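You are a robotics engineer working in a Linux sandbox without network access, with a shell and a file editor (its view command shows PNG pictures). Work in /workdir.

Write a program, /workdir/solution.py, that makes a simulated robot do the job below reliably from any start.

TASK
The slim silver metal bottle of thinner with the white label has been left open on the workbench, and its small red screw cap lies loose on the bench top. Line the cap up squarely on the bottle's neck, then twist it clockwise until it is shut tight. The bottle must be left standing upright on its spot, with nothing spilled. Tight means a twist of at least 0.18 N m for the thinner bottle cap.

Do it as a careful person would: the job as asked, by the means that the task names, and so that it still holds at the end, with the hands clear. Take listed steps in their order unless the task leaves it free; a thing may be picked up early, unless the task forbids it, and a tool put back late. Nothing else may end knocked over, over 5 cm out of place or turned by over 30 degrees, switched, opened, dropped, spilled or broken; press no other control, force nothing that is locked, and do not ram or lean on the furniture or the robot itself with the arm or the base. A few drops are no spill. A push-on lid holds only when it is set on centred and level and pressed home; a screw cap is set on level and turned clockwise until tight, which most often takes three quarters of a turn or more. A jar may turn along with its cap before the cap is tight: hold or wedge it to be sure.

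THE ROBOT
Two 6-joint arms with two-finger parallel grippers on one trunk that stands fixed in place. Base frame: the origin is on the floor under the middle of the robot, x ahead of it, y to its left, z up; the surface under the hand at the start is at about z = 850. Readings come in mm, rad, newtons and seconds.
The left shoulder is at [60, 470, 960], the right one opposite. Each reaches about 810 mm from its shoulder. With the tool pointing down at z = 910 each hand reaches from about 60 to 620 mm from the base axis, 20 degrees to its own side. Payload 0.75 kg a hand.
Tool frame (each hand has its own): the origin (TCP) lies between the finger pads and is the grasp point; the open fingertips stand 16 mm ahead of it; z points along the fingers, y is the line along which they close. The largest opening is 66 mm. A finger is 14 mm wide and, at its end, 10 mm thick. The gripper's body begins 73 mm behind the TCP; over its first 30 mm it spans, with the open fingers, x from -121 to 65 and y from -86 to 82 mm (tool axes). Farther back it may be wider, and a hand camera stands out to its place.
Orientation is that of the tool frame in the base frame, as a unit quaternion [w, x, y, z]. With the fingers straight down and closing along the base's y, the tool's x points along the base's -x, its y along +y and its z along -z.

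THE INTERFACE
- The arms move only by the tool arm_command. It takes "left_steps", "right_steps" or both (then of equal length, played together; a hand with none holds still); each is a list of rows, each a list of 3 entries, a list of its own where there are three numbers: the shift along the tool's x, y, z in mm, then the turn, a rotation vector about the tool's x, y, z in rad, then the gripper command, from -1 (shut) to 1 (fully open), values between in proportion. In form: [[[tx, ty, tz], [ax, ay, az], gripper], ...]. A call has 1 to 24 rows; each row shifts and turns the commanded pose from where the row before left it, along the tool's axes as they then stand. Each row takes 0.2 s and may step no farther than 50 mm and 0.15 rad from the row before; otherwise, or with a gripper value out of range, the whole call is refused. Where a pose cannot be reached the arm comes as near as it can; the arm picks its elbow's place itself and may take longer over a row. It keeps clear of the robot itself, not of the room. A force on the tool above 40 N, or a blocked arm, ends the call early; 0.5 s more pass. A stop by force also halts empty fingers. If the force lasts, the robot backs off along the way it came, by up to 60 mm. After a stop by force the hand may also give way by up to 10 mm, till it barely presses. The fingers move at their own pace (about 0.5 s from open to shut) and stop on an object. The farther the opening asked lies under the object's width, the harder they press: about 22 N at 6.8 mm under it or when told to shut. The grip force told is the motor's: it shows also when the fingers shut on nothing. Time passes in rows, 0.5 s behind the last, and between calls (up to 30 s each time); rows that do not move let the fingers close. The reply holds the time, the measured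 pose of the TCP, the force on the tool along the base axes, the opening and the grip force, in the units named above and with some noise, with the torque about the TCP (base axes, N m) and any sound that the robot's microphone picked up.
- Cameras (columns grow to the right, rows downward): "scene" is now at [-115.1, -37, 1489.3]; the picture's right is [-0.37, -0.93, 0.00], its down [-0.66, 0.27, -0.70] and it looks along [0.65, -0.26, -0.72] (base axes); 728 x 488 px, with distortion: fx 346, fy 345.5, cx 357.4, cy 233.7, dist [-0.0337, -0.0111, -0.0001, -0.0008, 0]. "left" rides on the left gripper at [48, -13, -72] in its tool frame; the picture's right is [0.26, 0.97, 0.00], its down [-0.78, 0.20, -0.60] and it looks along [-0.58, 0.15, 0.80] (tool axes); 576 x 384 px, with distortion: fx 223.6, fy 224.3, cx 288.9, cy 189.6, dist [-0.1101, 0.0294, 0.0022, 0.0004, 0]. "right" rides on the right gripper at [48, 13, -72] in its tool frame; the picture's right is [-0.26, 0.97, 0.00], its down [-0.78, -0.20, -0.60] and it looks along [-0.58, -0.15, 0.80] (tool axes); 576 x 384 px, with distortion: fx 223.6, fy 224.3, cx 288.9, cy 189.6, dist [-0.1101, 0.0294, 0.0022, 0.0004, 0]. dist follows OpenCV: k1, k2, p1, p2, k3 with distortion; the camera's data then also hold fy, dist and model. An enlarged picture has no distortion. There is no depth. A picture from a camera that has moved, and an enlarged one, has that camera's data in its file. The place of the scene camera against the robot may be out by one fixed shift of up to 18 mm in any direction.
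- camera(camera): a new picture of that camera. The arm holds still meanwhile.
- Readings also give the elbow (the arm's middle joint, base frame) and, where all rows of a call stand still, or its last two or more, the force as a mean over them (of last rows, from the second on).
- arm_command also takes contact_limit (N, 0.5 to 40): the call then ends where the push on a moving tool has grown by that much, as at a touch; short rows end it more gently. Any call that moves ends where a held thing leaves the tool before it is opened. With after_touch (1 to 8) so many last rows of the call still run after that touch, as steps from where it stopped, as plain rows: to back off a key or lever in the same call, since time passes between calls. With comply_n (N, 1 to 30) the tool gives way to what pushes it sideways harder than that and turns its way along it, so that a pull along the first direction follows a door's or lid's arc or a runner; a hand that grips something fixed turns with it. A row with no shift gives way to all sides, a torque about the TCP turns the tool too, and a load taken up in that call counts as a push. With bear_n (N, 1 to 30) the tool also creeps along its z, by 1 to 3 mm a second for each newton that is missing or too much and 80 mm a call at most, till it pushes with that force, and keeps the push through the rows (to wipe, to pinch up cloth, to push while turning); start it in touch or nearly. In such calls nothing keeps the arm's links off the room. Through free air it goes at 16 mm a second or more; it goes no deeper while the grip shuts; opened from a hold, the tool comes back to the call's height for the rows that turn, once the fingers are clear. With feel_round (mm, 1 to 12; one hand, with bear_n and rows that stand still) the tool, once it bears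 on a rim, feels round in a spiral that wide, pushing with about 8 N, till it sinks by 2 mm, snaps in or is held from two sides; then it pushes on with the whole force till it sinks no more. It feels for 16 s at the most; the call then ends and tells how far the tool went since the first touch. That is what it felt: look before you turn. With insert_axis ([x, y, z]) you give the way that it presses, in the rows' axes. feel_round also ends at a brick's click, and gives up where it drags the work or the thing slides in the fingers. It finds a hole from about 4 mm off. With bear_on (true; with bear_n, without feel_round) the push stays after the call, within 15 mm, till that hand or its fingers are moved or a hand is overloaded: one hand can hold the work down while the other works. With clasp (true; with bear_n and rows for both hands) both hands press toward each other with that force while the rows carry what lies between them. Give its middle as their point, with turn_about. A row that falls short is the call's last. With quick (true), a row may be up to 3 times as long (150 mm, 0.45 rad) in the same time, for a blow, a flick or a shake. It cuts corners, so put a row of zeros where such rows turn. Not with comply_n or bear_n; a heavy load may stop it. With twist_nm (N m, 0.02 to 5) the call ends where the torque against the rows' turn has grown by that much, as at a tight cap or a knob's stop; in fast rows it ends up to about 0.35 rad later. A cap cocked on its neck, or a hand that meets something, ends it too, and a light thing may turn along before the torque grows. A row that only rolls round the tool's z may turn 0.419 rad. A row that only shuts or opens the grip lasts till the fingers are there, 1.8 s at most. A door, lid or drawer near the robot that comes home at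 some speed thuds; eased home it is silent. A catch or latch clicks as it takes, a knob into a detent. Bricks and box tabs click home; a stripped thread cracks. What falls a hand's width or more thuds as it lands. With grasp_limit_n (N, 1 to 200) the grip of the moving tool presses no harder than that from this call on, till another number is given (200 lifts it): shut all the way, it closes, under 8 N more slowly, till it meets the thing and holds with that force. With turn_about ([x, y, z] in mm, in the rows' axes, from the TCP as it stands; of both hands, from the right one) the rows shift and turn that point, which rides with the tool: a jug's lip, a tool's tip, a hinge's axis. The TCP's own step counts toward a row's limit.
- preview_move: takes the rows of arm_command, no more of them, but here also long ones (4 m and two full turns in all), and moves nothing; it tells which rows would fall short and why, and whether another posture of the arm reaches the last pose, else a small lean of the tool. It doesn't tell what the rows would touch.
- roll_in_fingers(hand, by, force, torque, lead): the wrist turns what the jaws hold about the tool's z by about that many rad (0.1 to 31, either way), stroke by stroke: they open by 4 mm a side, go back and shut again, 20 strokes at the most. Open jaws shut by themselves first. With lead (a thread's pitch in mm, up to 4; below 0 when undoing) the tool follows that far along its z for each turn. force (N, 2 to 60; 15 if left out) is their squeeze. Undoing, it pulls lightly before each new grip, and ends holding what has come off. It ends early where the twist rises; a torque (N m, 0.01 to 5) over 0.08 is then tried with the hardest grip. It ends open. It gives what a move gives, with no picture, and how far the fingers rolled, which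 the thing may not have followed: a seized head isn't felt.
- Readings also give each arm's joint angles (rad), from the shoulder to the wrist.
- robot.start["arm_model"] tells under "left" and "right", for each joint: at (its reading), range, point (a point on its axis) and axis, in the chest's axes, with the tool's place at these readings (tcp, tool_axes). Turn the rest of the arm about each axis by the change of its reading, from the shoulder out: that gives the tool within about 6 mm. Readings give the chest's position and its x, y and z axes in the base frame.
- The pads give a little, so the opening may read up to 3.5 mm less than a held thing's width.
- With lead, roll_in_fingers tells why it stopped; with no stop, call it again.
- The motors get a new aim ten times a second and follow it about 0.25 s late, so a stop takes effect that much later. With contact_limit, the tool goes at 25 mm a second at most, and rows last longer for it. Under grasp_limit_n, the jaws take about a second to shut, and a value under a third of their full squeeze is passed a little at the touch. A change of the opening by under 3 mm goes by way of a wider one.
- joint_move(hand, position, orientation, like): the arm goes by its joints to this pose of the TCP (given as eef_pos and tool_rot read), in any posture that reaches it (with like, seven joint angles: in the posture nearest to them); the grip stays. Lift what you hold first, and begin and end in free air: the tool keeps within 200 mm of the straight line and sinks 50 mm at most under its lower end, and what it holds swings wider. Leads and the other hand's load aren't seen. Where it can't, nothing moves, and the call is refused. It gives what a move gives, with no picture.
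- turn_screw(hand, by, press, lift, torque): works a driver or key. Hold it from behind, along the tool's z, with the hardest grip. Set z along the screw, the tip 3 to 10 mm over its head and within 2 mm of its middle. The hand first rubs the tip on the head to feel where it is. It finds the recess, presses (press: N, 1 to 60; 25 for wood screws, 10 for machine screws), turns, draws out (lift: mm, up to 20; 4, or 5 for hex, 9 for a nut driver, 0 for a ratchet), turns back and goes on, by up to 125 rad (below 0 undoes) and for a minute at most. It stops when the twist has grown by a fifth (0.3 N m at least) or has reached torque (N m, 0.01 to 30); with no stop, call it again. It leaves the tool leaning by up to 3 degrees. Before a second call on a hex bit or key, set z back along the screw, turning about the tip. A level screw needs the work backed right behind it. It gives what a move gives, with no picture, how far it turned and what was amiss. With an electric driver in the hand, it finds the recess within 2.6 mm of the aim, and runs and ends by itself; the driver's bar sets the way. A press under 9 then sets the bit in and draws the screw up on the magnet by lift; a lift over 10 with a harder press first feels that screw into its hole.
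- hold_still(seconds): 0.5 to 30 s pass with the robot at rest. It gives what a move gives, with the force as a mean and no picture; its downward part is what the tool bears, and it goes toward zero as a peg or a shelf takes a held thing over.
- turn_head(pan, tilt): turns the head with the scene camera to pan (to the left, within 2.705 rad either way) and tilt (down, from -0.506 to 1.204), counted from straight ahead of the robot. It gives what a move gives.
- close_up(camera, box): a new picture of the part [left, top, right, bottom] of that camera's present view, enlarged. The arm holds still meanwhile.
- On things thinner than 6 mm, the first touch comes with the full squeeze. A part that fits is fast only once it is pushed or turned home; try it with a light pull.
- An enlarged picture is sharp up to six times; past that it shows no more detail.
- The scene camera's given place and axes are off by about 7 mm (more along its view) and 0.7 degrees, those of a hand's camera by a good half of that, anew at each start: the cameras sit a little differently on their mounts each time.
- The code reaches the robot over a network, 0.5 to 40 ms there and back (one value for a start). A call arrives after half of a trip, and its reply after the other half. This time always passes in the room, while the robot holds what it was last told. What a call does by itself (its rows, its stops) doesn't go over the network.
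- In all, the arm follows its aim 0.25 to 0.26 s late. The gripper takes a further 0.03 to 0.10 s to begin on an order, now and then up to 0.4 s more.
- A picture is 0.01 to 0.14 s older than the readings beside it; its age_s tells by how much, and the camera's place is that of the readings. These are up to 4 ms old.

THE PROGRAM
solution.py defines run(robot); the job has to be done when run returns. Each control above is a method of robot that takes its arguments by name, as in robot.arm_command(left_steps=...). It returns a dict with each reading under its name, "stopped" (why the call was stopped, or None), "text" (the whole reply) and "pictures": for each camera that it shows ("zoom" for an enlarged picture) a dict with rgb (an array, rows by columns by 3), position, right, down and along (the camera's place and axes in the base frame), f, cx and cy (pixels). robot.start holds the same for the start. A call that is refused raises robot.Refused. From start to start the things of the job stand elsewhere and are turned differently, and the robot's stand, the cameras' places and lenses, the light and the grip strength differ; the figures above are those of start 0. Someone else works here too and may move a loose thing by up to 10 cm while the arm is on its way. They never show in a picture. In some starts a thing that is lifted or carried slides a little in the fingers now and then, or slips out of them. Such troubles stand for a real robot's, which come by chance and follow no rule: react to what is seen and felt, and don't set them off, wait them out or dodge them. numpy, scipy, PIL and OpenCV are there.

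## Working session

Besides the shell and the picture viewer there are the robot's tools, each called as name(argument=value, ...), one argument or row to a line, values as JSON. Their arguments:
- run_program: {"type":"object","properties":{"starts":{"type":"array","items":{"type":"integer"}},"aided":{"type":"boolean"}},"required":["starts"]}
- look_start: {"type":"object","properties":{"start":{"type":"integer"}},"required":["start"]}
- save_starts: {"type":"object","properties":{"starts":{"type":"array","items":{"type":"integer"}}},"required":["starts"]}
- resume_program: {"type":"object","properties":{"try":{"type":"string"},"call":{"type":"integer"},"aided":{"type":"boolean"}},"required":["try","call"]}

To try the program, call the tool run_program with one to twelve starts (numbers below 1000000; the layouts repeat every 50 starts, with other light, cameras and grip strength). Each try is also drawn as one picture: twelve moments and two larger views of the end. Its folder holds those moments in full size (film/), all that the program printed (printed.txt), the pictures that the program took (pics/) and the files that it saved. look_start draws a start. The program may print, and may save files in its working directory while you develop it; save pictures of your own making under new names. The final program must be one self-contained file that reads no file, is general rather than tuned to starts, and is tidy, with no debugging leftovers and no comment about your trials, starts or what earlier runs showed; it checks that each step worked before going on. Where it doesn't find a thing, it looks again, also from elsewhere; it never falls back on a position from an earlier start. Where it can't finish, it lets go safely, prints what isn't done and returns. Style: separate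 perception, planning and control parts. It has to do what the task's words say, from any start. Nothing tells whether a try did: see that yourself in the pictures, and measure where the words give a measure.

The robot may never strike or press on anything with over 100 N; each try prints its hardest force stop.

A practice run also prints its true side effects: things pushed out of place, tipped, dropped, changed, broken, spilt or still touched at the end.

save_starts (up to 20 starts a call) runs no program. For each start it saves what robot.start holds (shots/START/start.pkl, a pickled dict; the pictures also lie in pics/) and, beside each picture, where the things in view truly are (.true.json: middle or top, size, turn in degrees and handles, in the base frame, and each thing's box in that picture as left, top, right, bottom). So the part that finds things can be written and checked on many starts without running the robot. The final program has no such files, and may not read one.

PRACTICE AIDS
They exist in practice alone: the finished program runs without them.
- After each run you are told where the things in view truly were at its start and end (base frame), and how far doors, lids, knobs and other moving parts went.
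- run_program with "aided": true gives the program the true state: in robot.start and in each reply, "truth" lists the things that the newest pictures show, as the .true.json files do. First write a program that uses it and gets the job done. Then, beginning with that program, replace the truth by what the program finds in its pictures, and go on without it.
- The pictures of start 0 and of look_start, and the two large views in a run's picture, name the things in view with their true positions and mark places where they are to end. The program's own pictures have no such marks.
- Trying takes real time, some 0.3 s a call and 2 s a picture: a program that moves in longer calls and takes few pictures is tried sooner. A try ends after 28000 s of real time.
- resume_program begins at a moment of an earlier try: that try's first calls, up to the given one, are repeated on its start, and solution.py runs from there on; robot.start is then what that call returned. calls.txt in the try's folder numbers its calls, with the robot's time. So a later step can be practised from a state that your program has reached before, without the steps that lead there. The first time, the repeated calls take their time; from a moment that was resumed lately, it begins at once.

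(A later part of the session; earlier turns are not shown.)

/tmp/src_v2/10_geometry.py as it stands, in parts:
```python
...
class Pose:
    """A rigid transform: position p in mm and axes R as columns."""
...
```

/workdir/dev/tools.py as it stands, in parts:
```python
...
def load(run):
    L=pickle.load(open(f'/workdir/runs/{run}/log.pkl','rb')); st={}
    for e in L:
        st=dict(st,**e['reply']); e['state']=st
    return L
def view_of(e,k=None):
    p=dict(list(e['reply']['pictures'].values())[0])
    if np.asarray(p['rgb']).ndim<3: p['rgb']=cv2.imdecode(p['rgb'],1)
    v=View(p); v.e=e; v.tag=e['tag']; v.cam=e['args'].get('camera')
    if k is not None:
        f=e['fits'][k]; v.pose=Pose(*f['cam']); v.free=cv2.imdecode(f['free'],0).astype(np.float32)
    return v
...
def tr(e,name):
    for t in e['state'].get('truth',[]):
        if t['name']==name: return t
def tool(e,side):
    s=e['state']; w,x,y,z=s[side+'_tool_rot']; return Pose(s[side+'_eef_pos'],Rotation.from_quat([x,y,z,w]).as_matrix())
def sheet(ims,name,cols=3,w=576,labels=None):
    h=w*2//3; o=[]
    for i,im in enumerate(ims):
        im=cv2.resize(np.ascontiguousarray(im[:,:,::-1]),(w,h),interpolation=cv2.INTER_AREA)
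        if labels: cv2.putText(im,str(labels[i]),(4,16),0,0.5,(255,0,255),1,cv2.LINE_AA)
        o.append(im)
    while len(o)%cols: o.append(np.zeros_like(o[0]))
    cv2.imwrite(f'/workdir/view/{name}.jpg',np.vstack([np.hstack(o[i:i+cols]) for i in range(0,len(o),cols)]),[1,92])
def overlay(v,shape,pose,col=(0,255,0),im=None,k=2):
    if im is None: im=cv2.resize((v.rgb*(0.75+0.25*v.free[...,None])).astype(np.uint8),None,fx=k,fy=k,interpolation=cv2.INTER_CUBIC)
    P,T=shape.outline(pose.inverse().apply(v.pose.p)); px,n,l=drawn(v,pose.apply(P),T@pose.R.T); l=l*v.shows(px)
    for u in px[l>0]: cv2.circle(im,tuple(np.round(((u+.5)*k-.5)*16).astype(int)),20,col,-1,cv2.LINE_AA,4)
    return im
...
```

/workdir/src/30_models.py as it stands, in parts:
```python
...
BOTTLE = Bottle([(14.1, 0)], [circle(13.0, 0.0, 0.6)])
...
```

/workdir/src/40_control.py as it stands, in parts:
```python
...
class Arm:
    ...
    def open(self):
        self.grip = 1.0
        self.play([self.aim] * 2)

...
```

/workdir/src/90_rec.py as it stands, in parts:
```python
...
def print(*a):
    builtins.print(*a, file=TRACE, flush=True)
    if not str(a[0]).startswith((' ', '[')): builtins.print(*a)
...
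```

```bash
cd /workdir && cat src/40_control.py src/45_hands.py
```

```text
class Failure(Exception):
    """A step that did not work."""


class Rig:
    """The robot with its latest readings."""

    def __init__(self, robot):
        self.robot, self.state = robot, dict(robot.start)
        self.left, self.right = Arm(self, "left"), Arm(self, "right")

    def call(self, name, **arguments):
        try:
            reply = getattr(self.robot, name)(**arguments)
        except self.robot.Refused as refusal:
            raise Failure(f"{name} was refused: {refusal}") from refusal
        self.state.update(reply)
        return reply


class Arm:
    """One arm. Its joints sag and stick, so every command leads the wanted angles."""

    FRICTION = np.array([1.5, 15.0, 6.0, 1.0, 2.0, 2.0]) * 1e-3
    SMALLEST = np.array([1.0, 2.5, 2.0, 2.0, 2.0, 3.0]) * 1e-3

    def __init__(self, rig, side):
        self.rig, self.side = rig, side
        self.chain = Chain(rig.state, side)
        self.aim, self.grip = self.pose, 1.0
        self.sag, self.friction = np.array([0, -4e-3, -2e-3, 0, 0, 0]), self.FRICTION.copy()

    def reading(self, name):
        return np.array(self.rig.state[f"{self.side}_{name}"], float)

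    @property
    def pose(self):
        w, x, y, z = self.reading("tool_rot")
        return Pose(self.reading("eef_pos"), Rotation.from_quat([x, y, z, w]).as_matrix())

    @property
    def opening(self):
        return float(self.reading("gripper_width"))

    @property
    def roll(self):
        return float(self.reading("joint angles")[-1])

    def joints(self):
        return self.chain.inverse(self.pose, self.reading("joint angles")[Chain.JOINTS])

    def holds(self, width):
        """Whether the fingers are shut on a thing that wide."""
        return self.grip < 0 and width - 5 < self.opening < width + 3

    def play(self, poses):
        """Command these poses, one a row."""
        for first in range(0, len(poses), 24):
            batch = poses[first:first + 24]
            steps = [before.inverse() @ pose for before, pose in zip([self.aim] + batch, batch)]
            rows = [[step.p.round(4).tolist(), rotvec(step.R).round(6).tolist(), self.grip] for step in steps]
            reply = self.rig.call("arm_command", **{f"{self.side}_steps": rows})
            self.aim = batch[-1]
            if reply["stopped"] or "approached as far as" in reply["text"]:
                self.aim = self.pose
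                raise Failure(f"the {self.side} arm fell short: {reply['stopped'] or 'out of reach'}")

    def follow(self, path, learn=True):
        """Go through these poses, one a row. In free air, learn the leads from what is left over."""
        q, poses = self.joints(), []
        for pose in path:
            wanted = self.chain.inverse(pose, q)
            way = np.sign(wanted - q) * (np.abs(wanted - q) * len(path) > self.SMALLEST)
            poses.append(self.chain.forward(wanted + self.sag + way * self.friction)[0])
            q = wanted
        self.play(poses)
        if learn:
            left_over = np.clip(q - self.joints(), -0.02, 0.02)
            self.sag += 0.45 * left_over * np.maximum(np.abs(way), self.FRICTION < 3e-3)
            self.friction = np.clip(self.friction + 0.3 * way * left_over, 0.5 * self.FRICTION, 1.5 * self.FRICTION)

    def move(self, target, step=25.0, learn=True):
        """Go along a straight line, with rows of at most step mm."""
        begin = self.pose
        count = int(max(1, np.ceil(np.linalg.norm(target.p - begin.p) / step),
                        np.ceil(np.linalg.norm(rotvec(begin.R.T @ target.R)) / 0.1)))
        self.follow([begin.toward(target, k / count) for k in range(1, count + 1)], learn)

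    def is_at(self, target, within):
        """Whether the readings lie within the given bounds, along the target's axes."""
        miss = target.inverse() @ self.pose
        return bool((np.abs(miss.p) <= within).all() and np.linalg.norm(rotvec(miss.R)) <= 0.012 * np.max(within))

    def settle(self, target, within, step=15.0, tries=12):
        """Go to the target and correct till the readings are within the given bounds."""
        for _ in range(tries):
            if self.is_at(target, within):
                return
            self.move(target, step)
        if not self.is_at(target, 3 * np.asarray(within)):
            raise Failure(f"the {self.side} arm does not settle")

    def lower(self, target):
        """Go down to the target, and past it if need be, till what the hand holds rests on something."""
        for depth in range(-4, 30, 4):
            before, goal = self.pose.p[2], target.shifted(-UP * depth)
            self.move(goal, step=4.0, learn=False)
            if self.pose.p[2] - goal.p[2] > 5 and before - self.pose.p[2] < 1.5:
                break
        self.relax()

    def roll_to(self, roll):
        """Turn the last joint alone."""
        begin, by = self.pose, roll - self.roll
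        turns = np.linspace(0, by, int(abs(by) / 0.11) + 2)[1:]
        self.follow([Pose(begin.p, begin.R @ rot(-UP * turn)) for turn in turns])

    def relax(self):
        """Take the lead out of the joints, so that they rest where they are."""
        self.follow([self.pose], learn=False)

    def swing_to(self, target):
        """A long move by the joints, in free air."""
        x, y, z, w = Rotation.from_matrix(target.R).as_quat()
        reply = self.rig.call("joint_move", hand=self.side, position=target.p.tolist(), orientation=[w, x, y, z],
                              like=np.insert(self.chain.posture(target), 2, 0.0).tolist())
        self.aim = self.pose if reply["stopped"] else target
        if reply["stopped"]:
            raise Failure(f"the {self.side} arm fell short: {reply['stopped']}")

    def open(self):
        self.grip = 1.0
        self.play([self.aim] * 2)

    def shut(self):
        self.relax()
        self.grip = -1.0
        self.play([self.aim] * 2)


class Eye:
    """A camera of the robot."""

    def __init__(self, rig, name):
        self.rig, self.name = rig, name

    def picture(self):
        return View(self.rig.call("camera", camera=self.name)["pictures"][self.name])

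    def corrected(self, view):
        return view

    def look(self):
        return self.corrected(self.picture())

    def look_closely(self, point, radius, whole=None):
        box = (whole or self.look()).box_around(point, radius)
        return self.corrected(View(self.rig.call("close_up", camera=self.name, box=box)["pictures"]["zoom"]))

    def red_close_ups(self, near, floor=BENCH_Z, within=np.inf):
        """The red spots over a level floor, the nearest first, each with a close-up."""
        whole = self.look()
        for spot in sorted(red_spots(whole, floor), key=lambda spot: flat_distance(spot, near)):
            if flat_distance(spot, near) < within:
                yield self.look_closely(spot, 40, whole), spot

    def look_for_cap(self, near, within=np.inf):
        """The pose of the cap on the bench, or None."""
        return next(filter(None, (find_cap(*seen) for seen in self.red_close_ups(near, within=within))), None)


class Head(Eye):
    """The scene camera, whose place is shifted to agree with what a hand finds."""

    def __init__(self, rig):
        super().__init__(rig, "scene")
        self.shift = np.zeros(3)

    def turn(self, pan, tilt):
        self.rig.call("turn_head", pan=pan, tilt=tilt)

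    def corrected(self, view):
        view.pose = view.pose.shifted(self.shift)
        return view


class HandEye(Eye):
    """A hand's camera, whose place on the hand is measured against the open fingertips."""

    def __init__(self, arm):
        super().__init__(arm.rig, arm.side)
        self.arm, self.correction, self.support = arm, upright(np.zeros(3)), 0.0

    def calibrate(self):
        view, tool = self.picture(), self.arm.pose
        fit = search(view, finger_edges(self.arm.opening), Guess(tool, 4.5, 0.005))
        if fit.support > self.support:
            self.correction, self.support = view.pose.inverse() @ tool @ fit.pose.inverse() @ view.pose, fit.support

    def corrected(self, view):
        view.pose = view.pose @ self.correction
        for side in (-1, 1):
            view.block(self.arm.pose.apply(finger_hull(self.arm.opening, side)))
        return view


class BottleHand:
    """The hand that holds the bottle from the side. Its poses are as this arm's readings have them."""

    LIFT = 18.0

    def __init__(self, arm):
        self.arm, self.chain, self.eye = arm, arm.chain, HandEye(arm)
        self.shape, self.bottle, self.held = BOTTLE, None, None

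    def holds(self):
        return self.arm.holds(2 * BOTTLE.radius)

    def behind(self):
        """How far the hand still is behind its grip on the bottle."""
        return -(bottle_grip(self.chain, self.bottle).inverse() @ self.arm.pose).p[2]

    def see(self, pose, shift, turn=0.015, hints=()):
        bottle = track(self.eye.look(), self.shape, Guess(pose, shift, turn), hints, least=0.42)
        if bottle is None:
            raise Failure("the bottle is not where it was expected")
        self.bottle = bottle

    def sees_cap_on_neck(self):
        return shows_cap_on_neck(self.eye.look(), self.bottle)

    def hover(self, bottle):
        self.arm.swing_to(bottle_grip(self.chain, bottle, standoff(self.chain, bottle), 120))
        self.bottle = bottle

    def take(self):
        """Come down behind the bottle, looking on the way, and grip it."""
        for lift, shift, turn in ((50, (16.0, 16.0, 6.0), 0.04), (25, (9.0, 9.0, 5.0), 0.03), (5, 5.0, 0.02)):
            self.arm.settle(bottle_grip(self.chain, self.bottle, standoff(self.chain, self.bottle), lift), 3.5)
            self.see(self.bottle, shift, turn)
        self.grip()

    def grip(self):
        """Slide the open fingers round the bottle, looking on the way, and shut them."""
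        if self.holds():
            return
        for back in [back for back in (70, 40, 22) if back < self.behind()] + [0]:
            self.arm.settle(bottle_grip(self.chain, self.bottle, back), (2.5, 0.8, 3.0), step=12.0)
            self.see(self.bottle, 3.0)
        self.arm.shut()
        if not self.holds():
            raise Failure("the fingers did not close on the bottle")
        self.see(self.bottle, 2.5)
        self.held = self.arm.pose.inverse() @ self.bottle

    def carry(self, place, within):
        """Stand the bottle at a place."""
        for _ in range(8):
            if flat_distance(self.bottle.p, place) <= within:
                return
            self.grip()
            standing = self.bottle
            try:
                self.travel(standing, place)
                reached = place
            except Failure as failure:
                print(f"Setting the bottle down: {failure}.")
                reached = (self.arm.pose @ self.held).p
            self.set_down(carried(self.chain, standing, reached))
        raise Failure("the bottle could not be carried")

    def travel(self, standing, place):
        """Carry the bottle just over the bench, and watch that it stays put in the fingers."""
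        foot, count = [0, 0, -BOTTLE_HEIGHT], int(flat_distance(standing.p, place) / 70) + 2
        for point in np.linspace(standing.p, [*place[:2], standing.p[2]], count):
            self.arm.move(carried(self.chain, standing, point).shifted(UP * self.LIFT) @ self.held.inverse(), step=10.0)
            expected = self.arm.pose @ self.held
            sunk = [expected.shifted(UP * part * (standing.p[2] - expected.p[2])) for part in (0.5, 1.0)]
            self.see(expected, (3.0, 3.0, 10.0), 0.03, sunk)
            if np.linalg.norm(self.bottle.apply(foot) - expected.apply(foot)) > 9:
                self.held = self.arm.pose.inverse() @ self.bottle
                raise Failure("it has slid in the fingers")

    def set_down(self, bottle):
        if self.holds():
            self.arm.lower(bottle @ self.held.inverse())
        self.arm.open()
        self.see(bottle, (4.0, 4.0, 2.5))

    def withdraw(self):
        """Open the fingers, draw them back and rise."""
        self.arm.open()
        if self.bottle is not None:
            back = unit(self.arm.pose.R[:, 2] * [-1, -1, 0]) * (standoff(self.chain, self.bottle) - self.behind())
            if back @ self.arm.pose.R[:, 2] < 0:
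                self.arm.move(self.arm.pose.shifted(back + 15 * UP), step=8.0)
            self.arm.move(self.arm.pose.shifted(UP * (waist(self.bottle)[2] + 120 - self.arm.pose.p[2])))


class CapHand:
    """The hand that holds the cap from above. Its poses are as this arm's readings have them."""

    SAFE_Z = BENCH_Z + 200.0
    LIFT = 40.0
    TIGHT = 0.26
    # Where the cap is held for each look at the neck (height, aside, within), and how well the neck is known by then.
    NECK_LOOKS = [(50, 45, 5.0, 16.0, 0.04), (28, 25, 2.0, 4.0, 0.02), (15, 25, 1.5, 2.0, 0.02)]

    def __init__(self, arm):
        self.arm, self.chain, self.eye = arm, arm.chain, HandEye(arm)
        self.held, self.bench, self.neck = None, None, None
        self.top_up, self.at_neck = True, False

    def holds(self):
        return self.arm.holds(2 * CAP_RADIUS)

    def rise(self):
        pose = self.arm.pose
        if pose.p[2] < self.SAFE_Z:
            self.arm.move(pose.shifted(20 * UP), step=10.0)
            plumb = Pose([*pose.p[:2], self.SAFE_Z + 5], swing(pose.R[:, 2], -UP) @ pose.R)
            self.arm.move(within_reach(self.chain, plumb))

    def go(self, target, roll):
        """A move over the top of the things on the bench."""
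        self.rise()
        self.arm.roll_to(roll)
        self.arm.settle(target, 5.0, step=30.0)

    def park(self, place):
        if self.holds():
            self.arm.relax()
        self.at_neck = False
        self.arm.open()
        self.go(Pose(place, hand_down(self.chain, upright(place), 0.0)), 0.0)

    def look_along(self, cap):
        """See which end of a cap on its rim is the open one."""
        roll, pose = end_view(self.chain, cap, self.SAFE_Z - BENCH_Z)
        self.go(within_reach(self.chain, pose), roll)
        return self.eye.look_for_cap(cap.p, within=70) or cap

    def spot_cap(self, expected, roll):
        """Look down at where the cap should be."""
        over = cap_grip(self.chain, expected, (roll, -0.25 * np.cos(roll)), max(self.SAFE_Z - expected.p[2], 60))
        self.go(within_reach(self.chain, over), roll)
        floor = footing(expected).p[2]
        for view, spot in self.eye.red_close_ups(expected.p, floor, within=70):
            cap = track(view, cap_shape(expected), cap_at(view, spot, floor, expected.R), least=0.55)
            if cap is not None:
                return cap
        raise Failure("the cap is not where it was expected")

    def pick(self, cap, grip):
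        """Come down over the cap, looking on the way, and shut the fingers on it. Returns where it lay."""
        for height, within, shift in ((45, 3.0, 8.0), (20, 1.5, 3.0), (7, (0.8, 0.8, 1.5), 2.0)):
            self.arm.settle(within_reach(self.chain, cap_grip(self.chain, cap, grip, height)), within)
            view = self.eye.look_closely(cap.apply([0, 0, -CAP_HEIGHT / 2]), 27 + 2 * shift)
            cap = track(view, cap_shape(cap), Guess(cap, shift, 0.04), least=0.55)
            if cap is None:
                raise Failure("the cap is not where it was expected")
        self.arm.settle(cap_grip(self.chain, cap, grip, 1.0), (0.8, 0.8, 1.3), step=4.0, tries=6)
        self.held = self.arm.pose.inverse() @ cap
        self.arm.shut()
        if not self.holds():
            raise Failure("the fingers did not close on the cap")
        return cap

    def pick_up(self, cap, grip):
        cap = self.pick(cap, grip)
        self.bench, self.top_up = footing(cap), is_top_up(cap)
        self.arm.move(within_reach(self.chain, self.arm.pose.shifted(self.LIFT * UP)), step=8.0)
        self.see_held()

    def see_held(self, view=None):
        guess = self.arm.pose @ self.held
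        view = view or self.eye.look_closely(guess.apply([0, 0, -8]), 35)
        cap = track(view, CAP, Guess(guess, 3.0, 0.04), least=0.55) if self.holds() else None
        if cap is None:
            raise Failure("the cap has slipped from the fingers")
        self.held = self.arm.pose.inverse() @ cap
        return cap

    def bring(self, place, roll):
        """Carry the cap low over the bench to a place, and roll the wrist there."""
        bench = carried(self.chain, self.bench, place)
        target = Pose(bench.apply(UP * (self.LIFT + TIP_Z)), hand_down(self.chain, bench, self.arm.roll))
        if self.arm.pose.p[2] > target.p[2] + 50:
            self.go(target.shifted(UP * (self.SAFE_Z - target.p[2])), self.arm.roll)
        self.arm.settle(target, 5.0, step=20.0)
        if abs(self.arm.roll - roll) > 0.2:
            self.arm.roll_to(roll)
        self.see_held()

    def tip_over(self, place):
        """Let the cap go at a slant, so that it tips from top down onto its rim, or from its rim to top up."""
        self.bring(place, TIPPING_GRIP[0])
        target = cap_tipped(self.chain, carried(self.chain, self.bench, place), self.held)
        self.arm.settle(target.shifted(25 * UP), 4.0)
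        self.arm.lower(target)
        self.arm.open()

    def wait_at(self, place):
        """Hold the cap just over the bench at a place, and take it anew there if it sits badly in the fingers."""
        for depth, tilt in ((9.0, 0.08), (10.0, 0.1), (12.0, 0.14)):
            self.bring(place, START_ROLL)
            if is_square(self.held, depth, tilt):
                return
            self.put_down(place)
            self.pick_up(self.arm.pose @ self.held, PLAIN_GRIP)
        raise Failure("the cap does not sit squarely in the fingers")

    def put_down(self, place):
        self.arm.lower(cap_over(self.chain, carried(self.chain, self.bench, place), self.held, START_ROLL, 0))
        self.arm.open()

    def expected_neck(self, place):
        return carried(self.chain, self.bench, place).shifted(UP * BOTTLE_HEIGHT)

    def seat(self, place):
        """Find the neck from beside it, line the cap up and set it on."""
        neck = self.expected_neck(place)
        self.go(cap_over(self.chain, neck, self.held, START_ROLL, 50, 45), START_ROLL)
        for height, aside, within, shift, turn in self.NECK_LOOKS:
            self.arm.settle(cap_over(self.chain, neck, self.held, START_ROLL, height, aside), within)
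            view = self.eye.look_closely((self.arm.pose.p + neck.p) / 2 - 20 * UP, 45 + 2 * shift)
            view.block(self.see_held(view).apply(cap_hull()))
            neck = track(view, BOTTLE, Guess(neck, (shift, shift, min(shift, 5.0)), turn), least=0.38)
            if neck is None:
                raise Failure("the neck is not where it was expected")
        self.arm.settle(cap_over(self.chain, neck, self.held, START_ROLL, 11), (0.8, 0.8, 2.0), step=8.0)
        self.see_held()
        self.arm.settle(cap_over(self.chain, neck, self.held, START_ROLL, 9), (0.6, 0.6, 2.0))
        self.neck, self.at_neck = neck, True
        for height in (4, 0):
            self.arm.move(cap_over(self.chain, neck, self.held, START_ROLL, height), step=3.0, learn=False)

    def take_on_neck(self, place):
        """Take a new hold of the cap that already sits on the neck."""
        guess = self.expected_neck(place).shifted(UP * CAP_HEIGHT)
        self.at_neck = True
        cap = self.spot_cap(guess, START_ROLL)
        self.neck = self.pick(cap, PLAIN_GRIP) @ upright(-(CAP_HEIGHT + 1) * UP)

    def screwed(self, roll):
        """The tool's pose on the thread at this roll of the wrist."""
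        return cap_over(self.chain, self.neck, self.held, roll, THREAD_LEAD * (roll - START_ROLL))

    def twist(self):
        """Turn clockwise till the cap is tight or the wrist is at its end. Returns whether it is tight."""
        roll, torques, twists = START_ROLL, [], [0.0]
        while roll > END_ROLL:
            step = 0.04 if twists[-1] > 0.07 else 0.2
            self.arm.follow([self.screwed(roll - step / 2), self.screwed(roll - step)], learn=False)
            roll -= step
            if not self.holds():
                raise Failure("the cap has slipped from the fingers")
            torques.append(-self.arm.reading("wrist_torque") @ self.arm.pose.R[:, 2])
            twists.append(torques[-1] - np.clip(np.median(torques), 0.03, 0.12))
            if min(twists[-2:]) >= self.TIGHT or twists[-1] >= 1.6 * self.TIGHT:
                return True
        return False

    def sits_level(self):
        cap = self.neck.inverse() @ self.see_held()
        return angle(cap.R[:, 2], UP) < 0.12 and cap.p[2] < CAP_HEIGHT + 5

    def lift_off(self):
        """Turn back and take the cap off the neck again."""
        rolls = np.linspace(self.arm.roll, START_ROLL, int((START_ROLL - self.arm.roll) / 0.11) + 2)[1:]
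        self.arm.follow([self.screwed(roll) for roll in rolls], learn=False)
        self.arm.move(cap_over(self.chain, self.neck, self.held, START_ROLL, 20), step=3.0, learn=False)
        self.at_neck = False
```

```bash
cd /workdir && cat src/50_job.py src/90_rec.py dev/tools.py dev/ed.py dev/inject.py build.sh
```

```text
class Job:
    """The steps of the job. Each one starts from what it finds, so it can be tried again."""

    LEFT_PARK = np.array([260.0, 330.0, 1120.0])
    RIGHT_PARK = np.array([260.0, -370.0, 1120.0])
    HEAD_ANGLES = [(0.0, 0.85), (-0.25, 0.95), (0.25, 0.75), (0.55, 0.8)]
    LOOKOUTS = np.array([[290.0, 230.0, 1100.0], [200.0, 130.0, 1120.0], [430.0, 250.0, 1100.0],
                         [380.0, 560.0, 1120.0], [300.0, 760.0, 1120.0]])
    BENCH_MIDDLE = np.array([400.0, -20.0, BENCH_Z + 40])
    TIPPING_PLACE = np.array([400.0, 430.0, BENCH_Z])

    def __init__(self, robot):
        self.rig = Rig(robot)
        self.head, self.holder, self.capper = Head(self.rig), BottleHand(self.rig.right), CapHand(self.rig.left)
        self.spot, self.meeting, self.waiting = None, None, None
        self.strokes, self.tight = 0, False

    def do(self):
        for step in (self.prepare, self.close_bottle, self.return_bottle, self.check_result):
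            self.persist(step)

    def persist(self, step):
        """Try a step till it works. If it fails twice for the same reason, put everything down and begin anew."""
        reason, repeats = None, 0
        for tries_left in reversed(range(12)):
            try:
                if repeats:
                    self.recover() if repeats == 1 else self.let_go()
                return step()
            except Failure as failure:
                reason, repeats = str(failure), repeats + 1 if str(failure) == reason else 1
                if not tries_left or repeats == 4:
                    raise
                print(f"Trying again: {failure}.")

    def prepare(self):
        self.rig.left.move(Pose(self.LEFT_PARK, DOWNWARD))
        self.rig.right.move(Pose(self.RIGHT_PARK, DOWNWARD))
        for eye in (self.holder.eye, self.capper.eye):
            for roll in (eye.arm.roll, 1.6, -0.5):
                if eye.support < 0.85:
                    eye.arm.roll_to(roll)
                    eye.calibrate()

    def head_views(self):
        for pan, tilt in self.HEAD_ANGLES:
            self.head.turn(pan, tilt)
            yield self.head

    def lookouts(self):
        """Cameras with ever new views of the bench: the head, again with the bottle moved, then the left hand."""
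        yield from self.head_views()
        if self.holder.holds() and flat_distance(self.holder.bottle.p, self.spot) > 30:
            self.holder.carry(self.spot, 15.0)
            self.holder.grip()
            yield from self.head_views()
        for place in () if self.capper.holds() else self.LOOKOUTS:
            self.capper.park(place)
            yield from (self.head, self.capper.eye)

    def survey_bottle(self):
        for eye in self.lookouts():
            whole = eye.look()
            bottle = (find_bottle(eye.look_closely(self.BENCH_MIDDLE, 230, whole), self.holder.shape)
                      or find_bottle(whole, self.holder.shape))
            if bottle is not None:
                return bottle
        raise Failure("the bottle is nowhere to be seen")

    def survey_cap(self):
        for eye in self.lookouts():
            cap = eye.look_for_cap(self.waiting if self.waiting is not None else self.BENCH_MIDDLE)
            if cap is not None:
                return self.capper.look_along(cap) if is_on_rim(cap) else cap
        raise Failure("the cap is nowhere to be seen")

    def hold_bottle(self):
        if self.holder.holds():
            return
        bottle = self.survey_bottle()
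        self.holder.hover(bottle)
        if flat_distance(self.survey_bottle().p, bottle.p) > 15:
            raise Failure("the bottle has been moved")
        self.holder.take()
        if self.spot is None:
            self.spot = self.holder.bottle.p
            self.head.shift = (self.spot - bottle.p) * [1, 1, 0]

    def fetch_cap(self):
        left, right = self.capper.chain, self.holder.chain
        cap = self.survey_cap()
        if self.meeting is None:
            self.meeting = meeting_place(left, self.spot, cap.p)
            self.waiting = self.meeting + [0, 190, 0]
        if not choose_cap_grip(left, right, cap, self.holder.bottle, CLEARANCE):
            aside = place_aside(left, right, cap, self.holder.bottle)
            if aside is None:
                raise Failure("the cap is out of reach")
            self.holder.carry(aside, 15.0)
            self.holder.grip()
        grip = choose_cap_grip(left, right, cap, self.holder.bottle, CLEARANCE) or PLAIN_GRIP
        cap = self.capper.spot_cap(cap, grip[0])
        grip = choose_cap_grip(left, right, cap, self.holder.bottle, CLEARANCE - 25)
        if not grip:
            raise Failure("there is no room to take the cap")
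        self.capper.arm.roll_to(grip[0])
        self.capper.pick_up(cap, grip)

    def hold_cap(self):
        """Get the cap into the left hand with its top up."""
        for _ in range(6):
            if not self.capper.holds():
                self.fetch_cap()
            if self.capper.top_up:
                return
            self.capper.tip_over(self.TIPPING_PLACE)
            self.capper.park(self.LEFT_PARK)
        raise Failure("the cap does not come to lie top up")

    def set_cap_on(self):
        self.hold_cap()
        self.capper.wait_at(self.waiting)
        self.holder.carry(self.meeting, 15.0)
        self.holder.grip()
        self.capper.wait_at(self.waiting)
        self.capper.seat(self.holder.bottle.p)
        self.strokes = 0

    def close_bottle(self):
        self.hold_bottle()
        if self.meeting is not None and self.holder.sees_cap_on_neck():
            self.holder.carry(self.meeting, 15.0)
            self.holder.grip()
            self.capper.take_on_neck(self.holder.bottle.p)
        else:
            self.set_cap_on()
        tight = self.capper.twist()
        self.strokes += 1
        if not self.capper.sits_level() or (not tight and self.strokes >= 2):
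            self.capper.lift_off()
            raise Failure("the cap did not take the thread")
        if not tight:
            raise Failure("the cap is not tight yet")
        self.tight, self.holder.shape = True, CLOSED_BOTTLE

    def return_bottle(self):
        self.capper.park(self.LEFT_PARK)
        self.hold_bottle()
        self.holder.see(self.holder.arm.pose @ self.holder.held, 3.0)
        self.holder.carry(self.spot, 6.0)
        self.holder.withdraw()

    def check_result(self):
        if flat_distance(self.survey_bottle().p, self.spot) > 20:
            self.return_bottle()
            raise Failure("the bottle was not on its spot")

    def recover(self):
        """Bring the hands to where a step can start anew."""
        if self.capper.at_neck or not self.capper.holds():
            self.capper.park(self.LEFT_PARK)
        if not self.holder.holds():
            self.holder.withdraw()

    def let_go(self):
        """Put down whatever is held and draw the hands clear, as far as that can be done."""
        def put_cap_down():
            if self.capper.holds() and not self.capper.top_up:
                self.capper.tip_over(self.TIPPING_PLACE)
            elif self.capper.holds() and not self.capper.at_neck:
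                self.capper.bring(self.waiting, START_ROLL)
                self.capper.put_down(self.waiting)

        def put_bottle_back():
            if self.holder.holds() and self.spot is not None:
                self.holder.carry(self.spot, 6.0)

        for action in (put_cap_down, lambda: self.capper.park(self.LEFT_PARK), put_bottle_back, self.holder.withdraw):
            try:
                action()
            except Failure as failure:
                print(f"While letting go: {failure}.")


def run(robot):
    job = Job(robot)
    try:
        job.do()
        print("Done: the cap is tight and the bottle stands on its spot.")
    except Failure as failure:
        job.let_go()
        print(f"Not done: {'the bottle is not back on its spot' if job.tight else 'the cap is not tight'} ({failure}).")


import pickle, traceback, sys, time, functools
np.set_printoptions(precision=1, suppress=True, linewidth=200)
LOG = []
import builtins
TRACE = open('trace.txt', 'w')
def print(*a):
    builtins.print(*a, file=TRACE, flush=True)
    if not str(a[0]).startswith((' ', '[')): builtins.print(*a)
STACK = []
TRUTH = {}
FITS = []
def now(): 
    return next((e['reply']['t'] for e in LOG[::-1] if 't' in e['reply']), 0)
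def notes(s): return ' | '.join(l for l in s['text'].split('\n') if l and not l.startswith(('stops so far','t:','left_','right_','chest','head','left joints','right joints')))
class Recorder:
    def __init__(self, robot):
        self._r = robot; self.start = robot.start; self.Refused = robot.Refused
        LOG.append(dict(tag='start', name='start', args={}, reply=robot.start))
    def __getattr__(self, name):
        f = getattr(self._r, name)
        def g(**kw):
            r = dict(f(**kw))
            keep = dict(r)
            if keep.get('pictures'):
                keep['pictures'] = {k: dict(v, rgb=cv2.imencode('.png', np.asarray(v['rgb']))[1]) for k, v in keep['pictures'].items()}
            LOG.append(dict(tag='/'.join(STACK), name=name, args=kw, reply=keep))
            if name in ('arm_command', 'joint_move') and notes(r): print('     [%d] note:' % (len(LOG) - 1), notes(r)[:260])
            for t in [t for t in r.pop('truth', None) or [] if t['name'] in ('thinner bottle', 'thinner bottle cap') or ('tilt' in t and 'yaw' in t and 'centre' in t and 'rib' not in t['name'])]:
                old = TRUTH.get(t['name'])
                if old is None or np.abs(np.subtract(old['centre'], t['centre'])).max() > 2.5 or abs(old['tilt'] - t['tilt']) > 2:
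                    if old is not None or 'thinner' in t['name']: print('     [%d] truth %s %s tilt %s yaw %s' % (len(LOG) - 1, t['name'], t['centre'], t['tilt'], t['yaw']))
                    TRUTH[t['name']] = t
            return r
        return g
def traced(cls, name, loud):
    f = getattr(cls, name)
    @functools.wraps(f)
    def g(self, *a, **k):
        STACK.append(name); n = len(LOG)
        if loud: print('[%d t=%.0f] %s' % (n, now(), '/'.join(STACK)))
        try: return f(self, *a, **k)
        finally:
            STACK.pop()
            if name == 'settle' and len(LOG) - n > 6: print('     settle', self.side, len(LOG) - n, 'calls, miss', (a[0].inverse() @ self.pose).p, 'within', a[1])
            if name == 'lower': print('     lower', len(LOG) - n, 'calls, rests', (self.pose.p - a[0].p))
            if name == 'shut': print('     shut', self.side, self.opening, self.reading('grip_force'))
            if name == 'calibrate': print('     calibrate', self.arm.side, '%.2f' % self.support, self.correction.p, 1000 * rotvec(self.correction.R))
            if name == 'see_held' and self.held: print('     held', self.held.p, np.degrees(self.held.R[:2, 2]))
            if name == 'twist':
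                es = [e['reply'] for e in LOG[n:]]
                print('     twist', ' '.join('%.2f:%.2f/%.2f' % (START_ROLL - r['left_joint angles'][-1], r['left_wrist_torque'][2], -r['right_wrist_torque'][2]) for r in es))
    setattr(cls, name, g)
for cls, loud, quiet in ((Job, 'hold_bottle fetch_cap close_bottle return_bottle check_result recover let_go', 'prepare survey_cap survey_bottle'),
                         (BottleHand, 'take carry set_down withdraw', 'hover travel grip see'),
                         (CapHand, 'look_along spot_cap pick bring tip_over wait_at put_down seat take_on_neck twist lift_off park', 'see_held sits_level go'),
                         (Arm, '', 'settle lower shut open'), (HandEye, '', 'calibrate')):
    for n in loud.split(): traced(cls, n, True)
    for n in quiet.split(): traced(cls, n, False)
NAMES = {id(v): k for k, v in list(globals().items()) if isinstance(v, Shape)}
_track, _find_cap, _find_bottle = track, find_cap, find_bottle
def support_of(view, shape, pose): return Fit(view, shape, Guess(pose, 1, 1), pose, ())
def track(view, shape, G, hints=(), least=0.4):
    f = search(view, shape, G, hints); p = f.pose; guess = G.pose; shift = G.spread[:3]; turn = G.spread[3:]
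    print('     [%d] %s sup %.2f merit %.0f p %s tilt %s d %s' % (len(LOG) - 1, NAMES[id(shape)], f.support, f.merit, p.p, np.degrees(p.R[:2, 2]), p.p - guess.p))
    LOG[-1].setdefault('fits', []).append(dict(shape=NAMES[id(shape)], cam=(view.pose.p, view.pose.R), free=cv2.imencode('.png', view.free.astype(np.uint8))[1], guess=(guess.p, guess.R), shift=shift, turn=turn, pose=(p.p, p.R), support=f.support))
    return p if f.support >= least else None
def keep(view, shape, f):
    LOG[-1].setdefault('fits', []).append(dict(shape=NAMES[id(shape)], cam=(view.pose.p, view.pose.R), free=cv2.imencode('.png', view.free.astype(np.uint8))[1], pose=(f.pose.p, f.pose.R), support=f.support))
def find_bottle(view, shape):
    p = _find_bottle(view, shape)
    print('     [%d] find %s' % (len(LOG) - 1, NAMES[id(shape)]), p and '%s sup %.2f' % (p.p, support_of(view, shape, p).support))
    if p: keep(view, shape, support_of(view, shape, p))
    return p
_search, SEEN = search, []
def search(*a):
    SEEN.append(_search(*a)); return SEEN[-1]
def find_cap(view, spot):
    SEEN.clear(); p = _find_cap(view, spot); F = list(SEEN); key = lambda fit: (fit.support - 0.5) * fit.length; f = max(F, key=key)
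    rim = max(F[2:], key=key); other = max([g for g in F[2:] if g.pose.R[:, 2] @ rim.pose.R[:, 2] < 0], key=key)
    print('     [%d] find cap at %s: %s p %s axis %s | up, down, rim, other rim:' % (len(LOG) - 1, spot, p is not None, f.pose.p, f.pose.R[:, 2].round(2).tolist()), ' '.join('%.2f/%.0f' % (g.support, key(g)) for g in (F[0], F[1], rim, other)))
    keep(view, f.shape, f)
    return p
_run = run
def run(robot):
    t0 = time.time()
    try:
        start = dict(robot.start); start.pop('truth', None)
        rec = Recorder(robot); rec.start = start
        _run(rec)
    except Exception:
        print('CRASH', ' | '.join(l.strip() for l in traceback.format_exc().splitlines()[-6:]))
        builtins.print(traceback.format_exc(), file=TRACE, flush=True)
    finally:
        print('calls', len(LOG), 'sim %.0f real %.0f cpu %.0f' % (now(), time.time() - t0, time.process_time()))
        pickle.dump(LOG, open('log.pkl', 'wb'))
import pickle, glob, sys, json
for f in sorted(glob.glob('/workdir/src/[1-4]*.py')): exec(compile(open(f).read(),f,'exec'))
np.set_printoptions(precision=2, suppress=True, linewidth=200)
def load(run):
    L=pickle.load(open(f'/workdir/runs/{run}/log.pkl','rb')); st={}
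    for e in L:
        st=dict(st,**e['reply']); e['state']=st
    return L
def view_of(e,k=None):
    p=dict(list(e['reply']['pictures'].values())[0])
    if np.asarray(p['rgb']).ndim<3: p['rgb']=cv2.imdecode(p['rgb'],1)
    v=View(p); v.e=e; v.tag=e['tag']; v.cam=e['args'].get('camera')
    if k is not None:
        f=e['fits'][k]; v.pose=Pose(*f['cam']); v.free=cv2.imdecode(f['free'],0).astype(np.float32)
    return v
def pics(L,*tags):
    out=[]
    for e in L:
        if e['name'] in('camera','close_up') and (not tags or e['tag'] in tags):
            v=View(list(e['reply']['pictures'].values())[0]); v.e=e; v.tag=e['tag']; v.cam=e['args']['camera']; out.append(v)
    return out
def tr(e,name):
    for t in e['state'].get('truth',[]):
        if t['name']==name: return t
def tool(e,side):
    s=e['state']; w,x,y,z=s[side+'_tool_rot']; return Pose(s[side+'_eef_pos'],Rotation.from_quat([x,y,z,w]).as_matrix())
def sheet(ims,name,cols=3,w=576,labels=None):
    h=w*2//3; o=[]
    for i,im in enumerate(ims):
        im=cv2.resize(np.ascontiguousarray(im[:,:,::-1]),(w,h),interpolation=cv2.INTER_AREA)
        if labels: cv2.putText(im,str(labels[i]),(4,16),0,0.5,(255,0,255),1,cv2.LINE_AA)
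        o.append(im)
    while len(o)%cols: o.append(np.zeros_like(o[0]))
    cv2.imwrite(f'/workdir/view/{name}.jpg',np.vstack([np.hstack(o[i:i+cols]) for i in range(0,len(o),cols)]),[1,92])
def overlay(v,shape,pose,col=(0,255,0),im=None,k=2):
    if im is None: im=cv2.resize((v.rgb*(0.75+0.25*v.free[...,None])).astype(np.uint8),None,fx=k,fy=k,interpolation=cv2.INTER_CUBIC)
    P,T=shape.outline(pose.inverse().apply(v.pose.p)); px,n,l=drawn(v,pose.apply(P),T@pose.R.T); l=l*v.shows(px)
    for u in px[l>0]: cv2.circle(im,tuple(np.round(((u+.5)*k-.5)*16).astype(int)),20,col,-1,cv2.LINE_AA,4)
    return im
def in_tool(v,T):
    v.pose=T.inverse()@v.pose; return v
I=Pose(np.zeros(3),np.eye(3))
def mount_of(start,h):
    v=in_tool(View(start['pictures'][h]),tool({'state':start},h))
    f=search(v,finger_edges(66),I,3.5,0.005)
    return f.pose.inverse()@v.pose,f.support
def leads(L,side,lo=0,hi=999):
    ch=Chain(L[0]['reply'],side); aim=tool(L[0],side); q0=None
    for i,e in enumerate(L):
        if e['name']=='joint_move' and e['args']['hand']==side:
            w,x,y,z=e['args']['orientation']; aim=Pose(e['args']['position'],Rotation.from_quat([x,y,z,w]).as_matrix())
        elif side+'_steps' in e['args']:
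            for p,w,g in e['args'][side+'_steps']: aim=aim@Pose(p,rot(w))
        else: continue
        if e['reply']['stopped']: aim=tool(e,side)
        seed=np.array(e['state'][side+'_joint angles'])[Chain.JOINTS]; q=ch.inverse(tool(e,side),seed); qc=ch.inverse(aim,seed)
        if lo<=i<=hi and q0 is not None: print(i,e['tag'],'moved',np.round(1000*(q-q0)).astype(int),'lead',np.round(1000*(qc-q)).astype(int),e['state'][side+'_ft_force'])
        q0=q
def corr_of(start,h):
    v=View(start['pictures'][h]); T=tool({'state':start},h)
    f=search(v,finger_edges(start[h+'_gripper_width']),T,3.5,0.005)
    return v.pose.inverse()@T@f.pose.inverse()@v.pose
def hand_pics(L,h,*tags):
    c=corr_of(L[0]['reply'],h); vs=[v for v in pics(L,*tags) if v.cam==h]
    for v in vs: v.pose=v.pose@c; v.tool=tool(v.e,h); v.opening=v.e['state'][h+'_gripper_width']; [v.block(v.tool.apply(finger_hull(v.opening,s))) for s in (-1,1)]
    return vs
def upright(p): return Pose(p,np.eye(3))
def fs(f): return 'sup %.2f len %d p %s tilt %s'%(f.support,f.length,f.pose.p,np.degrees(f.pose.R[:2,2]))
def sub(p,*pairs):
    s=open(p).read()
    for a,b in pairs:
        assert s.count(a)==1,(p,a,s.count(a))
        s=s.replace(a,b)
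    open(p,'w').write(s)
def between(p,a,b):
    s=open(p).read(); i=s.index(a); return s[i:s.index(b,i)] if b else s[i:]


import zlib
_play, DROP = Arm.play, dict(n=0, k=None)
def play(self, poses):
    _play(self, poses)
    if DROP['k'] is None: DROP['k'] = 1 + zlib.crc32(str(self.rig.robot.start['left_eef_pos']).encode()) % 9
    if self.side == 'left' and 'seat' in STACK:
        DROP['n'] += 1
        if DROP['n'] == DROP['k']:
            self.grip = 0.4; _play(self, [self.aim] * 2); self.grip = -1.0; _play(self, [self.aim] * 3)
            raise Failure('INJECTED DROP %d' % DROP['k'])
Arm.play = play
#!/bin/bash
# usage: build.sh experiment.py  -> development build with recorder
cd /workdir; cat src/[1-4]*.py "$@" src/90_rec.py > solution.py; python3 -m py_compile solution.py
```

```bash
cd /workdir && ls runs | tail -20; cat runs/025_start31/trace.txt | cut -c1-220 | sed -n 1,120p
```

```text
021_start20
021_start21
021_start36
021_start9
022_start17
023_start17
024_start23
024_start24
024_start25
024_start26
024_start27
024_start28
024_start29
024_start30
025_start24
025_start26
025_start29
025_start31
025_start32
025_start33
     [1] truth thinner bottle [407.0, -106.0, 920.0] tilt 0 yaw -32.0
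     [1] truth thinner bottle cap [350.0, 120.0, 856.0] tilt 0 yaw -90.0
     calibrate right 0.97 [-0.4  1.3 -1. ] [-0.  -0.2  2.5]
     calibrate left 0.97 [4.7 1.8 4.1] [-0.5  0.4  1.2]
[7 t=8] close_bottle
[7 t=8] close_bottle/hold_bottle
     [9] find BOTTLE [399.4 -91.4 990. ] sup 0.62
     [13] find BOTTLE [399.4 -91.4 990. ] sup 0.62
[14 t=18] close_bottle/hold_bottle/take
     [16] BOTTLE sup 0.62 merit 173 p [388.  -80.6 983. ] tilt [-2.6  4.3] d [-11.4  10.7  -7. ]
     [19] BOTTLE sup 0.64 merit 251 p [385.8 -77.8 983.3] tilt [-2.5  4. ] d [-2.2  2.9  0.2]
     [21] BOTTLE sup 0.62 merit 250 p [384.2 -77.1 982.9] tilt [-2.5  3.4] d [-1.6  0.7 -0.4]
     [24] BOTTLE sup 0.54 merit 222 p [386.1 -78.7 983.3] tilt [-2.8  3.4] d [ 1.9 -1.7  0.4]
     [28] BOTTLE sup 0.62 merit 364 p [387.9 -80.  984.5] tilt [-2.8  3.6] d [ 1.8 -1.3  1.2]
     [30] BOTTLE sup 0.64 merit 331 p [388.8 -81.2 984.6] tilt [-2.8  3.7] d [ 0.9 -1.1  0.1]
     [33] BOTTLE sup 0.62 merit 400 p [389.9 -82.  985.4] tilt [-2.9  4.2] d [ 1.  -0.8  0.8]
     shut right 58.4 21.6
     [36] BOTTLE sup 0.59 merit 288 p [388.  -80.3 985.4] tilt [-3.4  4.5] d [-1.9  1.7  0. ]
[37 t=44] close_bottle/fetch_cap
     [39] find cap at [332.2 145.1 859. ]: True p [336.7 144.9 857.9] axis [-0.0, -0.01, 1.0] | up, down, rim, other rim: 0.95/129 0.47/-15 0.37/-43 0.30/-103
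[40 t=46] close_bottle/fetch_cap/spot_cap
     [43] LYING_CAP sup 0.73 merit 240 p [355.5 101.6 861.3] tilt [1.3 0.3] d [-2.1  0.  -0.7]
[45 t=59] close_bottle/fetch_cap/pick
     [47] LYING_CAP sup 0.80 merit 236 p [348.7 108.1 860.8] tilt [-0.8  1.5] d [-6.8  6.5 -0.5]
     [52] LYING_CAP sup 0.77 merit 314 p [347.2 108.9 862.7] tilt [-1.6  1.8] d [-1.5  0.8  1.9]
     [57] LYING_CAP sup 0.76 merit 326 p [346.4 109.3 862.6] tilt [-1.7  2. ] d [-0.8  0.4 -0.1]
     shut left 31.8 21.9
     [62] truth thinner bottle cap [348.0, 119.0, 894.0] tilt 0 yaw -90.0
     [64] CAP sup 0.85 merit 249 p [344.7 108.7 901.5] tilt [-1.8  2. ] d [-1.2 -0.1  1.2]
     held [0.9 0.6 4.2] [ 0.1 -0.2]
[65 t=74] close_bottle/wait_at
[65 t=74] close_bottle/wait_at/bring
     [65] truth thinner bottle cap [360.0, 299.0, 899.0] tilt 1 yaw -69.0
     [67] CAP sup 0.89 merit 258 p [359.4 292.2 905.1] tilt [-1.9  1.8] d [ 0.1  0.8 -0.3]
     held [0.3 0.1 4.5] [-0.  -0.3]
[68 t=77] close_bottle/carry
     [68] truth thinner bottle [405.0, -105.0, 926.0] tilt 1 yaw -33.0
     [69] BOTTLE sup 0.61 merit 322 p [389.1 -80.4 991.1] tilt [-2.5  4.7] d [ 0.4 -0.5  0.4]
     [70] truth thinner bottle [397.0, -40.0, 920.0] tilt 0 yaw -27.0
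     [71] BOTTLE sup 0.69 merit 320 p [378.8 -19.4 985.4] tilt [-3.5  4. ] d [  0.4  -1.6 -17.1]
Setting the bottle down: it has slid in the fingers.
[72 t=81] close_bottle/carry/set_down
     lower 5 calls, rests [-0.4  0.9 -0.2]
     [78] BOTTLE sup 0.72 merit 370 p [378.6 -19.5 985.1] tilt [-3.8  4.1] d [-0.2 -0.1 -0.3]
     [80] BOTTLE sup 0.67 merit 380 p [377.3 -18.3 984.9] tilt [-3.7  4. ] d [-1.3  1.3 -0.2]
     shut right 58.4 21.2
     [83] BOTTLE sup 0.68 merit 341 p [378.1 -18.8 984.9] tilt [-3.6  3.9] d [ 0.8 -0.5 -0. ]
     [84] truth thinner bottle [398.0, -41.0, 936.0] tilt 0 yaw -27.0
     [85] BOTTLE sup 0.68 merit 354 p [ 378.2  -18.9 1000.6] tilt [-3.6  3.8] d [-0.1 -0.   0.5]
     [86] truth thinner bottle [392.0, 20.0, 934.0] tilt 1 yaw -23.0
     [87] BOTTLE sup 0.66 merit 326 p [371.4  41.6 998.8] tilt [-3.8  3.9] d [-0.1  0.2  0.3]
     [88] truth thinner bottle [384.0, 84.0, 935.0] tilt 1 yaw -19.0
     [89] BOTTLE sup 0.64 merit 304 p [362.3 103.1 999.6] tilt [-4.1  3.6] d [-0.1 -0.3  0.2]
[90 t=100] close_bottle/carry/set_down
     [90] truth thinner bottle [384.0, 85.0, 925.0] tilt 1 yaw -19.0
     [91] truth thinner bottle [385.0, 84.0, 920.0] tilt 1 yaw -19.0
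     lower 5 calls, rests [ 0.9  0.7 -0.2]
     [96] BOTTLE sup 0.61 merit 323 p [361.5 105.3 984.3] tilt [-4.7  3.6] d [-0.8  1.7 -0.6]
     [98] BOTTLE sup 0.64 merit 374 p [361.9 105.1 984.5] tilt [-4.7  3.7] d [ 0.4 -0.2  0.2]
     shut right 58.5 21.8
     [101] BOTTLE sup 0.63 merit 317 p [361.1 105.6 984.5] tilt [-4.8  3.8] d [-0.8  0.4  0. ]
[102 t=112] close_bottle/wait_at
[102 t=112] close_bottle/wait_at/bring
     [103] CAP sup 0.91 merit 268 p [359.  294.2 906.1] tilt [-2.5  2.1] d [ 0.  -0.2 -0.3]
     held [0.5 0.1 4.8] [-0.2 -0.2]
[104 t=112] close_bottle/seat
     [104] truth thinner bottle cap [361.0, 300.0, 922.0] tilt 1 yaw -68.0
     [105] truth thinner bottle cap [361.0, 299.0, 856.0] tilt 0 yaw -68.0
Trying again: INJECTED DROP 1.
[107 t=117] recover
[107 t=117] recover/park
[113 t=128] close_bottle
[113 t=128] close_bottle/hold_bottle
[114 t=128] close_bottle/fetch_cap
     [116] find cap at [344.2 323.2 859. ]: True p [347.5 324.9 859.5] axis [-0.0, -0.02, 1.0] | up, down, rim, other rim: 0.95/129 0.47/-15 0.49/-2 0.38/-67
[117 t=129] close_bottle/fetch_cap/spot_cap
     [121] LYING_CAP sup 0.75 merit 247 p [371.5 289.6 859.3] tilt [2.2 0.5] d [-1.5 -0.3 -2.7]
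[123 t=144] close_bottle/fetch_cap/pick
     [125] LYING_CAP sup 0.85 merit 257 p [362.7 292.4 859.7] tilt [-1.1  1.5] d [-8.8  2.7  0.5]
     [128] LYING_CAP sup 0.80 merit 330 p [360.8 292.2 861.6] tilt [-2.7  1. ] d [-1.9 -0.2  1.9]
     [131] LYING_CAP sup 0.80 merit 349 p [359.9 291.8 861.9] tilt [-3.1  1.1] d [-0.9 -0.3  0.3]
     shut left 31.9 22.5
     [135] truth thinner bottle cap [362.0, 300.0, 896.0] tilt 0 yaw -68.0
     [137] CAP sup 0.85 merit 248 p [360.3 292.5 902.1] tilt [-2.3  1.7] d [-0.6  0.7  0.3]
     held [-0.2  0.4  4.9] [-0.  -1.1]
[138 t=155] close_bottle/wait_at
[138 t=155] close_bottle/wait_at/bring
     [139] CAP sup 0.85 merit 255 p [360.2 292.7 902.3] tilt [-2.7  1.8] d [-0.1  0.2  0.2]
     held [-0.3  0.3  4.7] [-0.3 -0.9]
[140 t=155] close_bottle/carry
[140 t=155] close_bottle/wait_at
[140 t=155] close_bottle/wait_at/bring
     [141] CAP sup 0.86 merit 253 p [360.5 292.6 902.6] tilt [-2.6  1.9] d [ 0.3 -0.1  0.3]
     held [-0.1  0.2  4.4] [-0.3 -1. ]
[142 t=155] close_bottle/seat
     [142] truth thinner bottle cap [361.0, 300.0, 915.0] tilt 0 yaw -68.0
     [143] truth thinner bottle cap [362.0, 300.0, 1043.0] tilt 3 yaw -68.0
     [145] truth thinner bottle cap [350.0, 160.0, 1045.0] tilt 2 yaw -88.0
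     [147] CAP sup 0.94 merit 153 p [ 347.5  151.1 1050.7] tilt [-3.7  1.6] d [-0.3  0.3 -1.5]
     held [-0.5  0.5  5.9] [-0.1 -0.2]
     [147] BOTTLE sup 0.19 merit -57 p [318.3  93.4 986.5] tilt [-1.7  2.4] d [-42.8 -12.2  -3.5]
Trying again: the neck is not where it was expected.
[148 t=162] recover
[148 t=162] close_bottle
[148 t=162] close_bottle/hold_bottle
[149 t=162] close_bottle/wait_at
[149 t=162] close_bottle/wait_at/bring
     [150] truth thinner bottle cap [359.0, 303.0, 1038.0] tilt 0 yaw -70.0
     [151] truth thinner bottle cap [361.0, 300.0, 897.0] tilt 0 yaw -69.0
     [153] CAP sup 0.84 merit 253 p [359.3 293.4 902.4] tilt [-3.  2.] d [-0.2  0.2 -0.3]
     held [-0.9  0.6  6.2] [-0.4 -0.5]
[154 t=168] close_bottle/carry
[154 t=168] close_bottle/wait_at
[154 t=168] close_bottle/wait_at/bring
     [155] CAP sup 0.84 merit 255 p [359.7 293.4 902.4] tilt [-2.6  2.3] d [ 0.4 -0.  -0. ]
     held [-0.6  0.3  6.3] [-0.4 -1. ]
[156 t=168] close_bottle/seat
     [156] truth thinner bottle cap [361.0, 300.0, 915.0] tilt 0 yaw -69.0
     [157] truth thinner bottle cap [360.0, 299.0, 1043.0] tilt 3 yaw -69.0
     [159] truth thinner bottle cap [351.0, 159.0, 1046.0] tilt 2 yaw -88.0
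```

```bash
cd /workdir && cat > /tmp/v31.py <<'E'
exec(open('/workdir/dev/tools.py').read())
L=load('025_start31')
ims=[];lab=[]
for c in (147,161):
    e=L[c]; v=view_of(e,1); f=e['fits'][1]
    im=overlay(v,BOTTLE,Pose(*f['pose']))
    im=overlay(v,BOTTLE,Pose(*f['guess']),(255,0,0),im)
    ims+= [view_of(L[c-1]).rgb, im]; lab+=[c-1,c]
    print(f['guess'][0],f['pose'][0],tr(e,'thinner bottle'), tool(e,'left').p)
sheet(ims,'a',2,800,lab)
E
python3 /tmp/v31.py
```

```text
[361.11 105.57 989.96] [318.26  93.36 986.46] {'name': 'thinner bottle', 'centre': [384.0, 86.0, 920.0], 'size': [60.0, 60.0, 140.0], 'yaw': -20.0, 'tilt': 0, 'foot_top_z': [850.0, 990.0]} [ 347.7  150.9 1056.7]
[361.11 105.57 989.96] [337.69  73.91 989.6 ] {'name': 'thinner bottle', 'centre': [384.0, 86.0, 920.0], 'size': [60.0, 60.0, 140.0], 'yaw': -20.0, 'tilt': 0, 'foot_top_z': [850.0, 990.0]} [ 348.3  150.2 1058.1]
```

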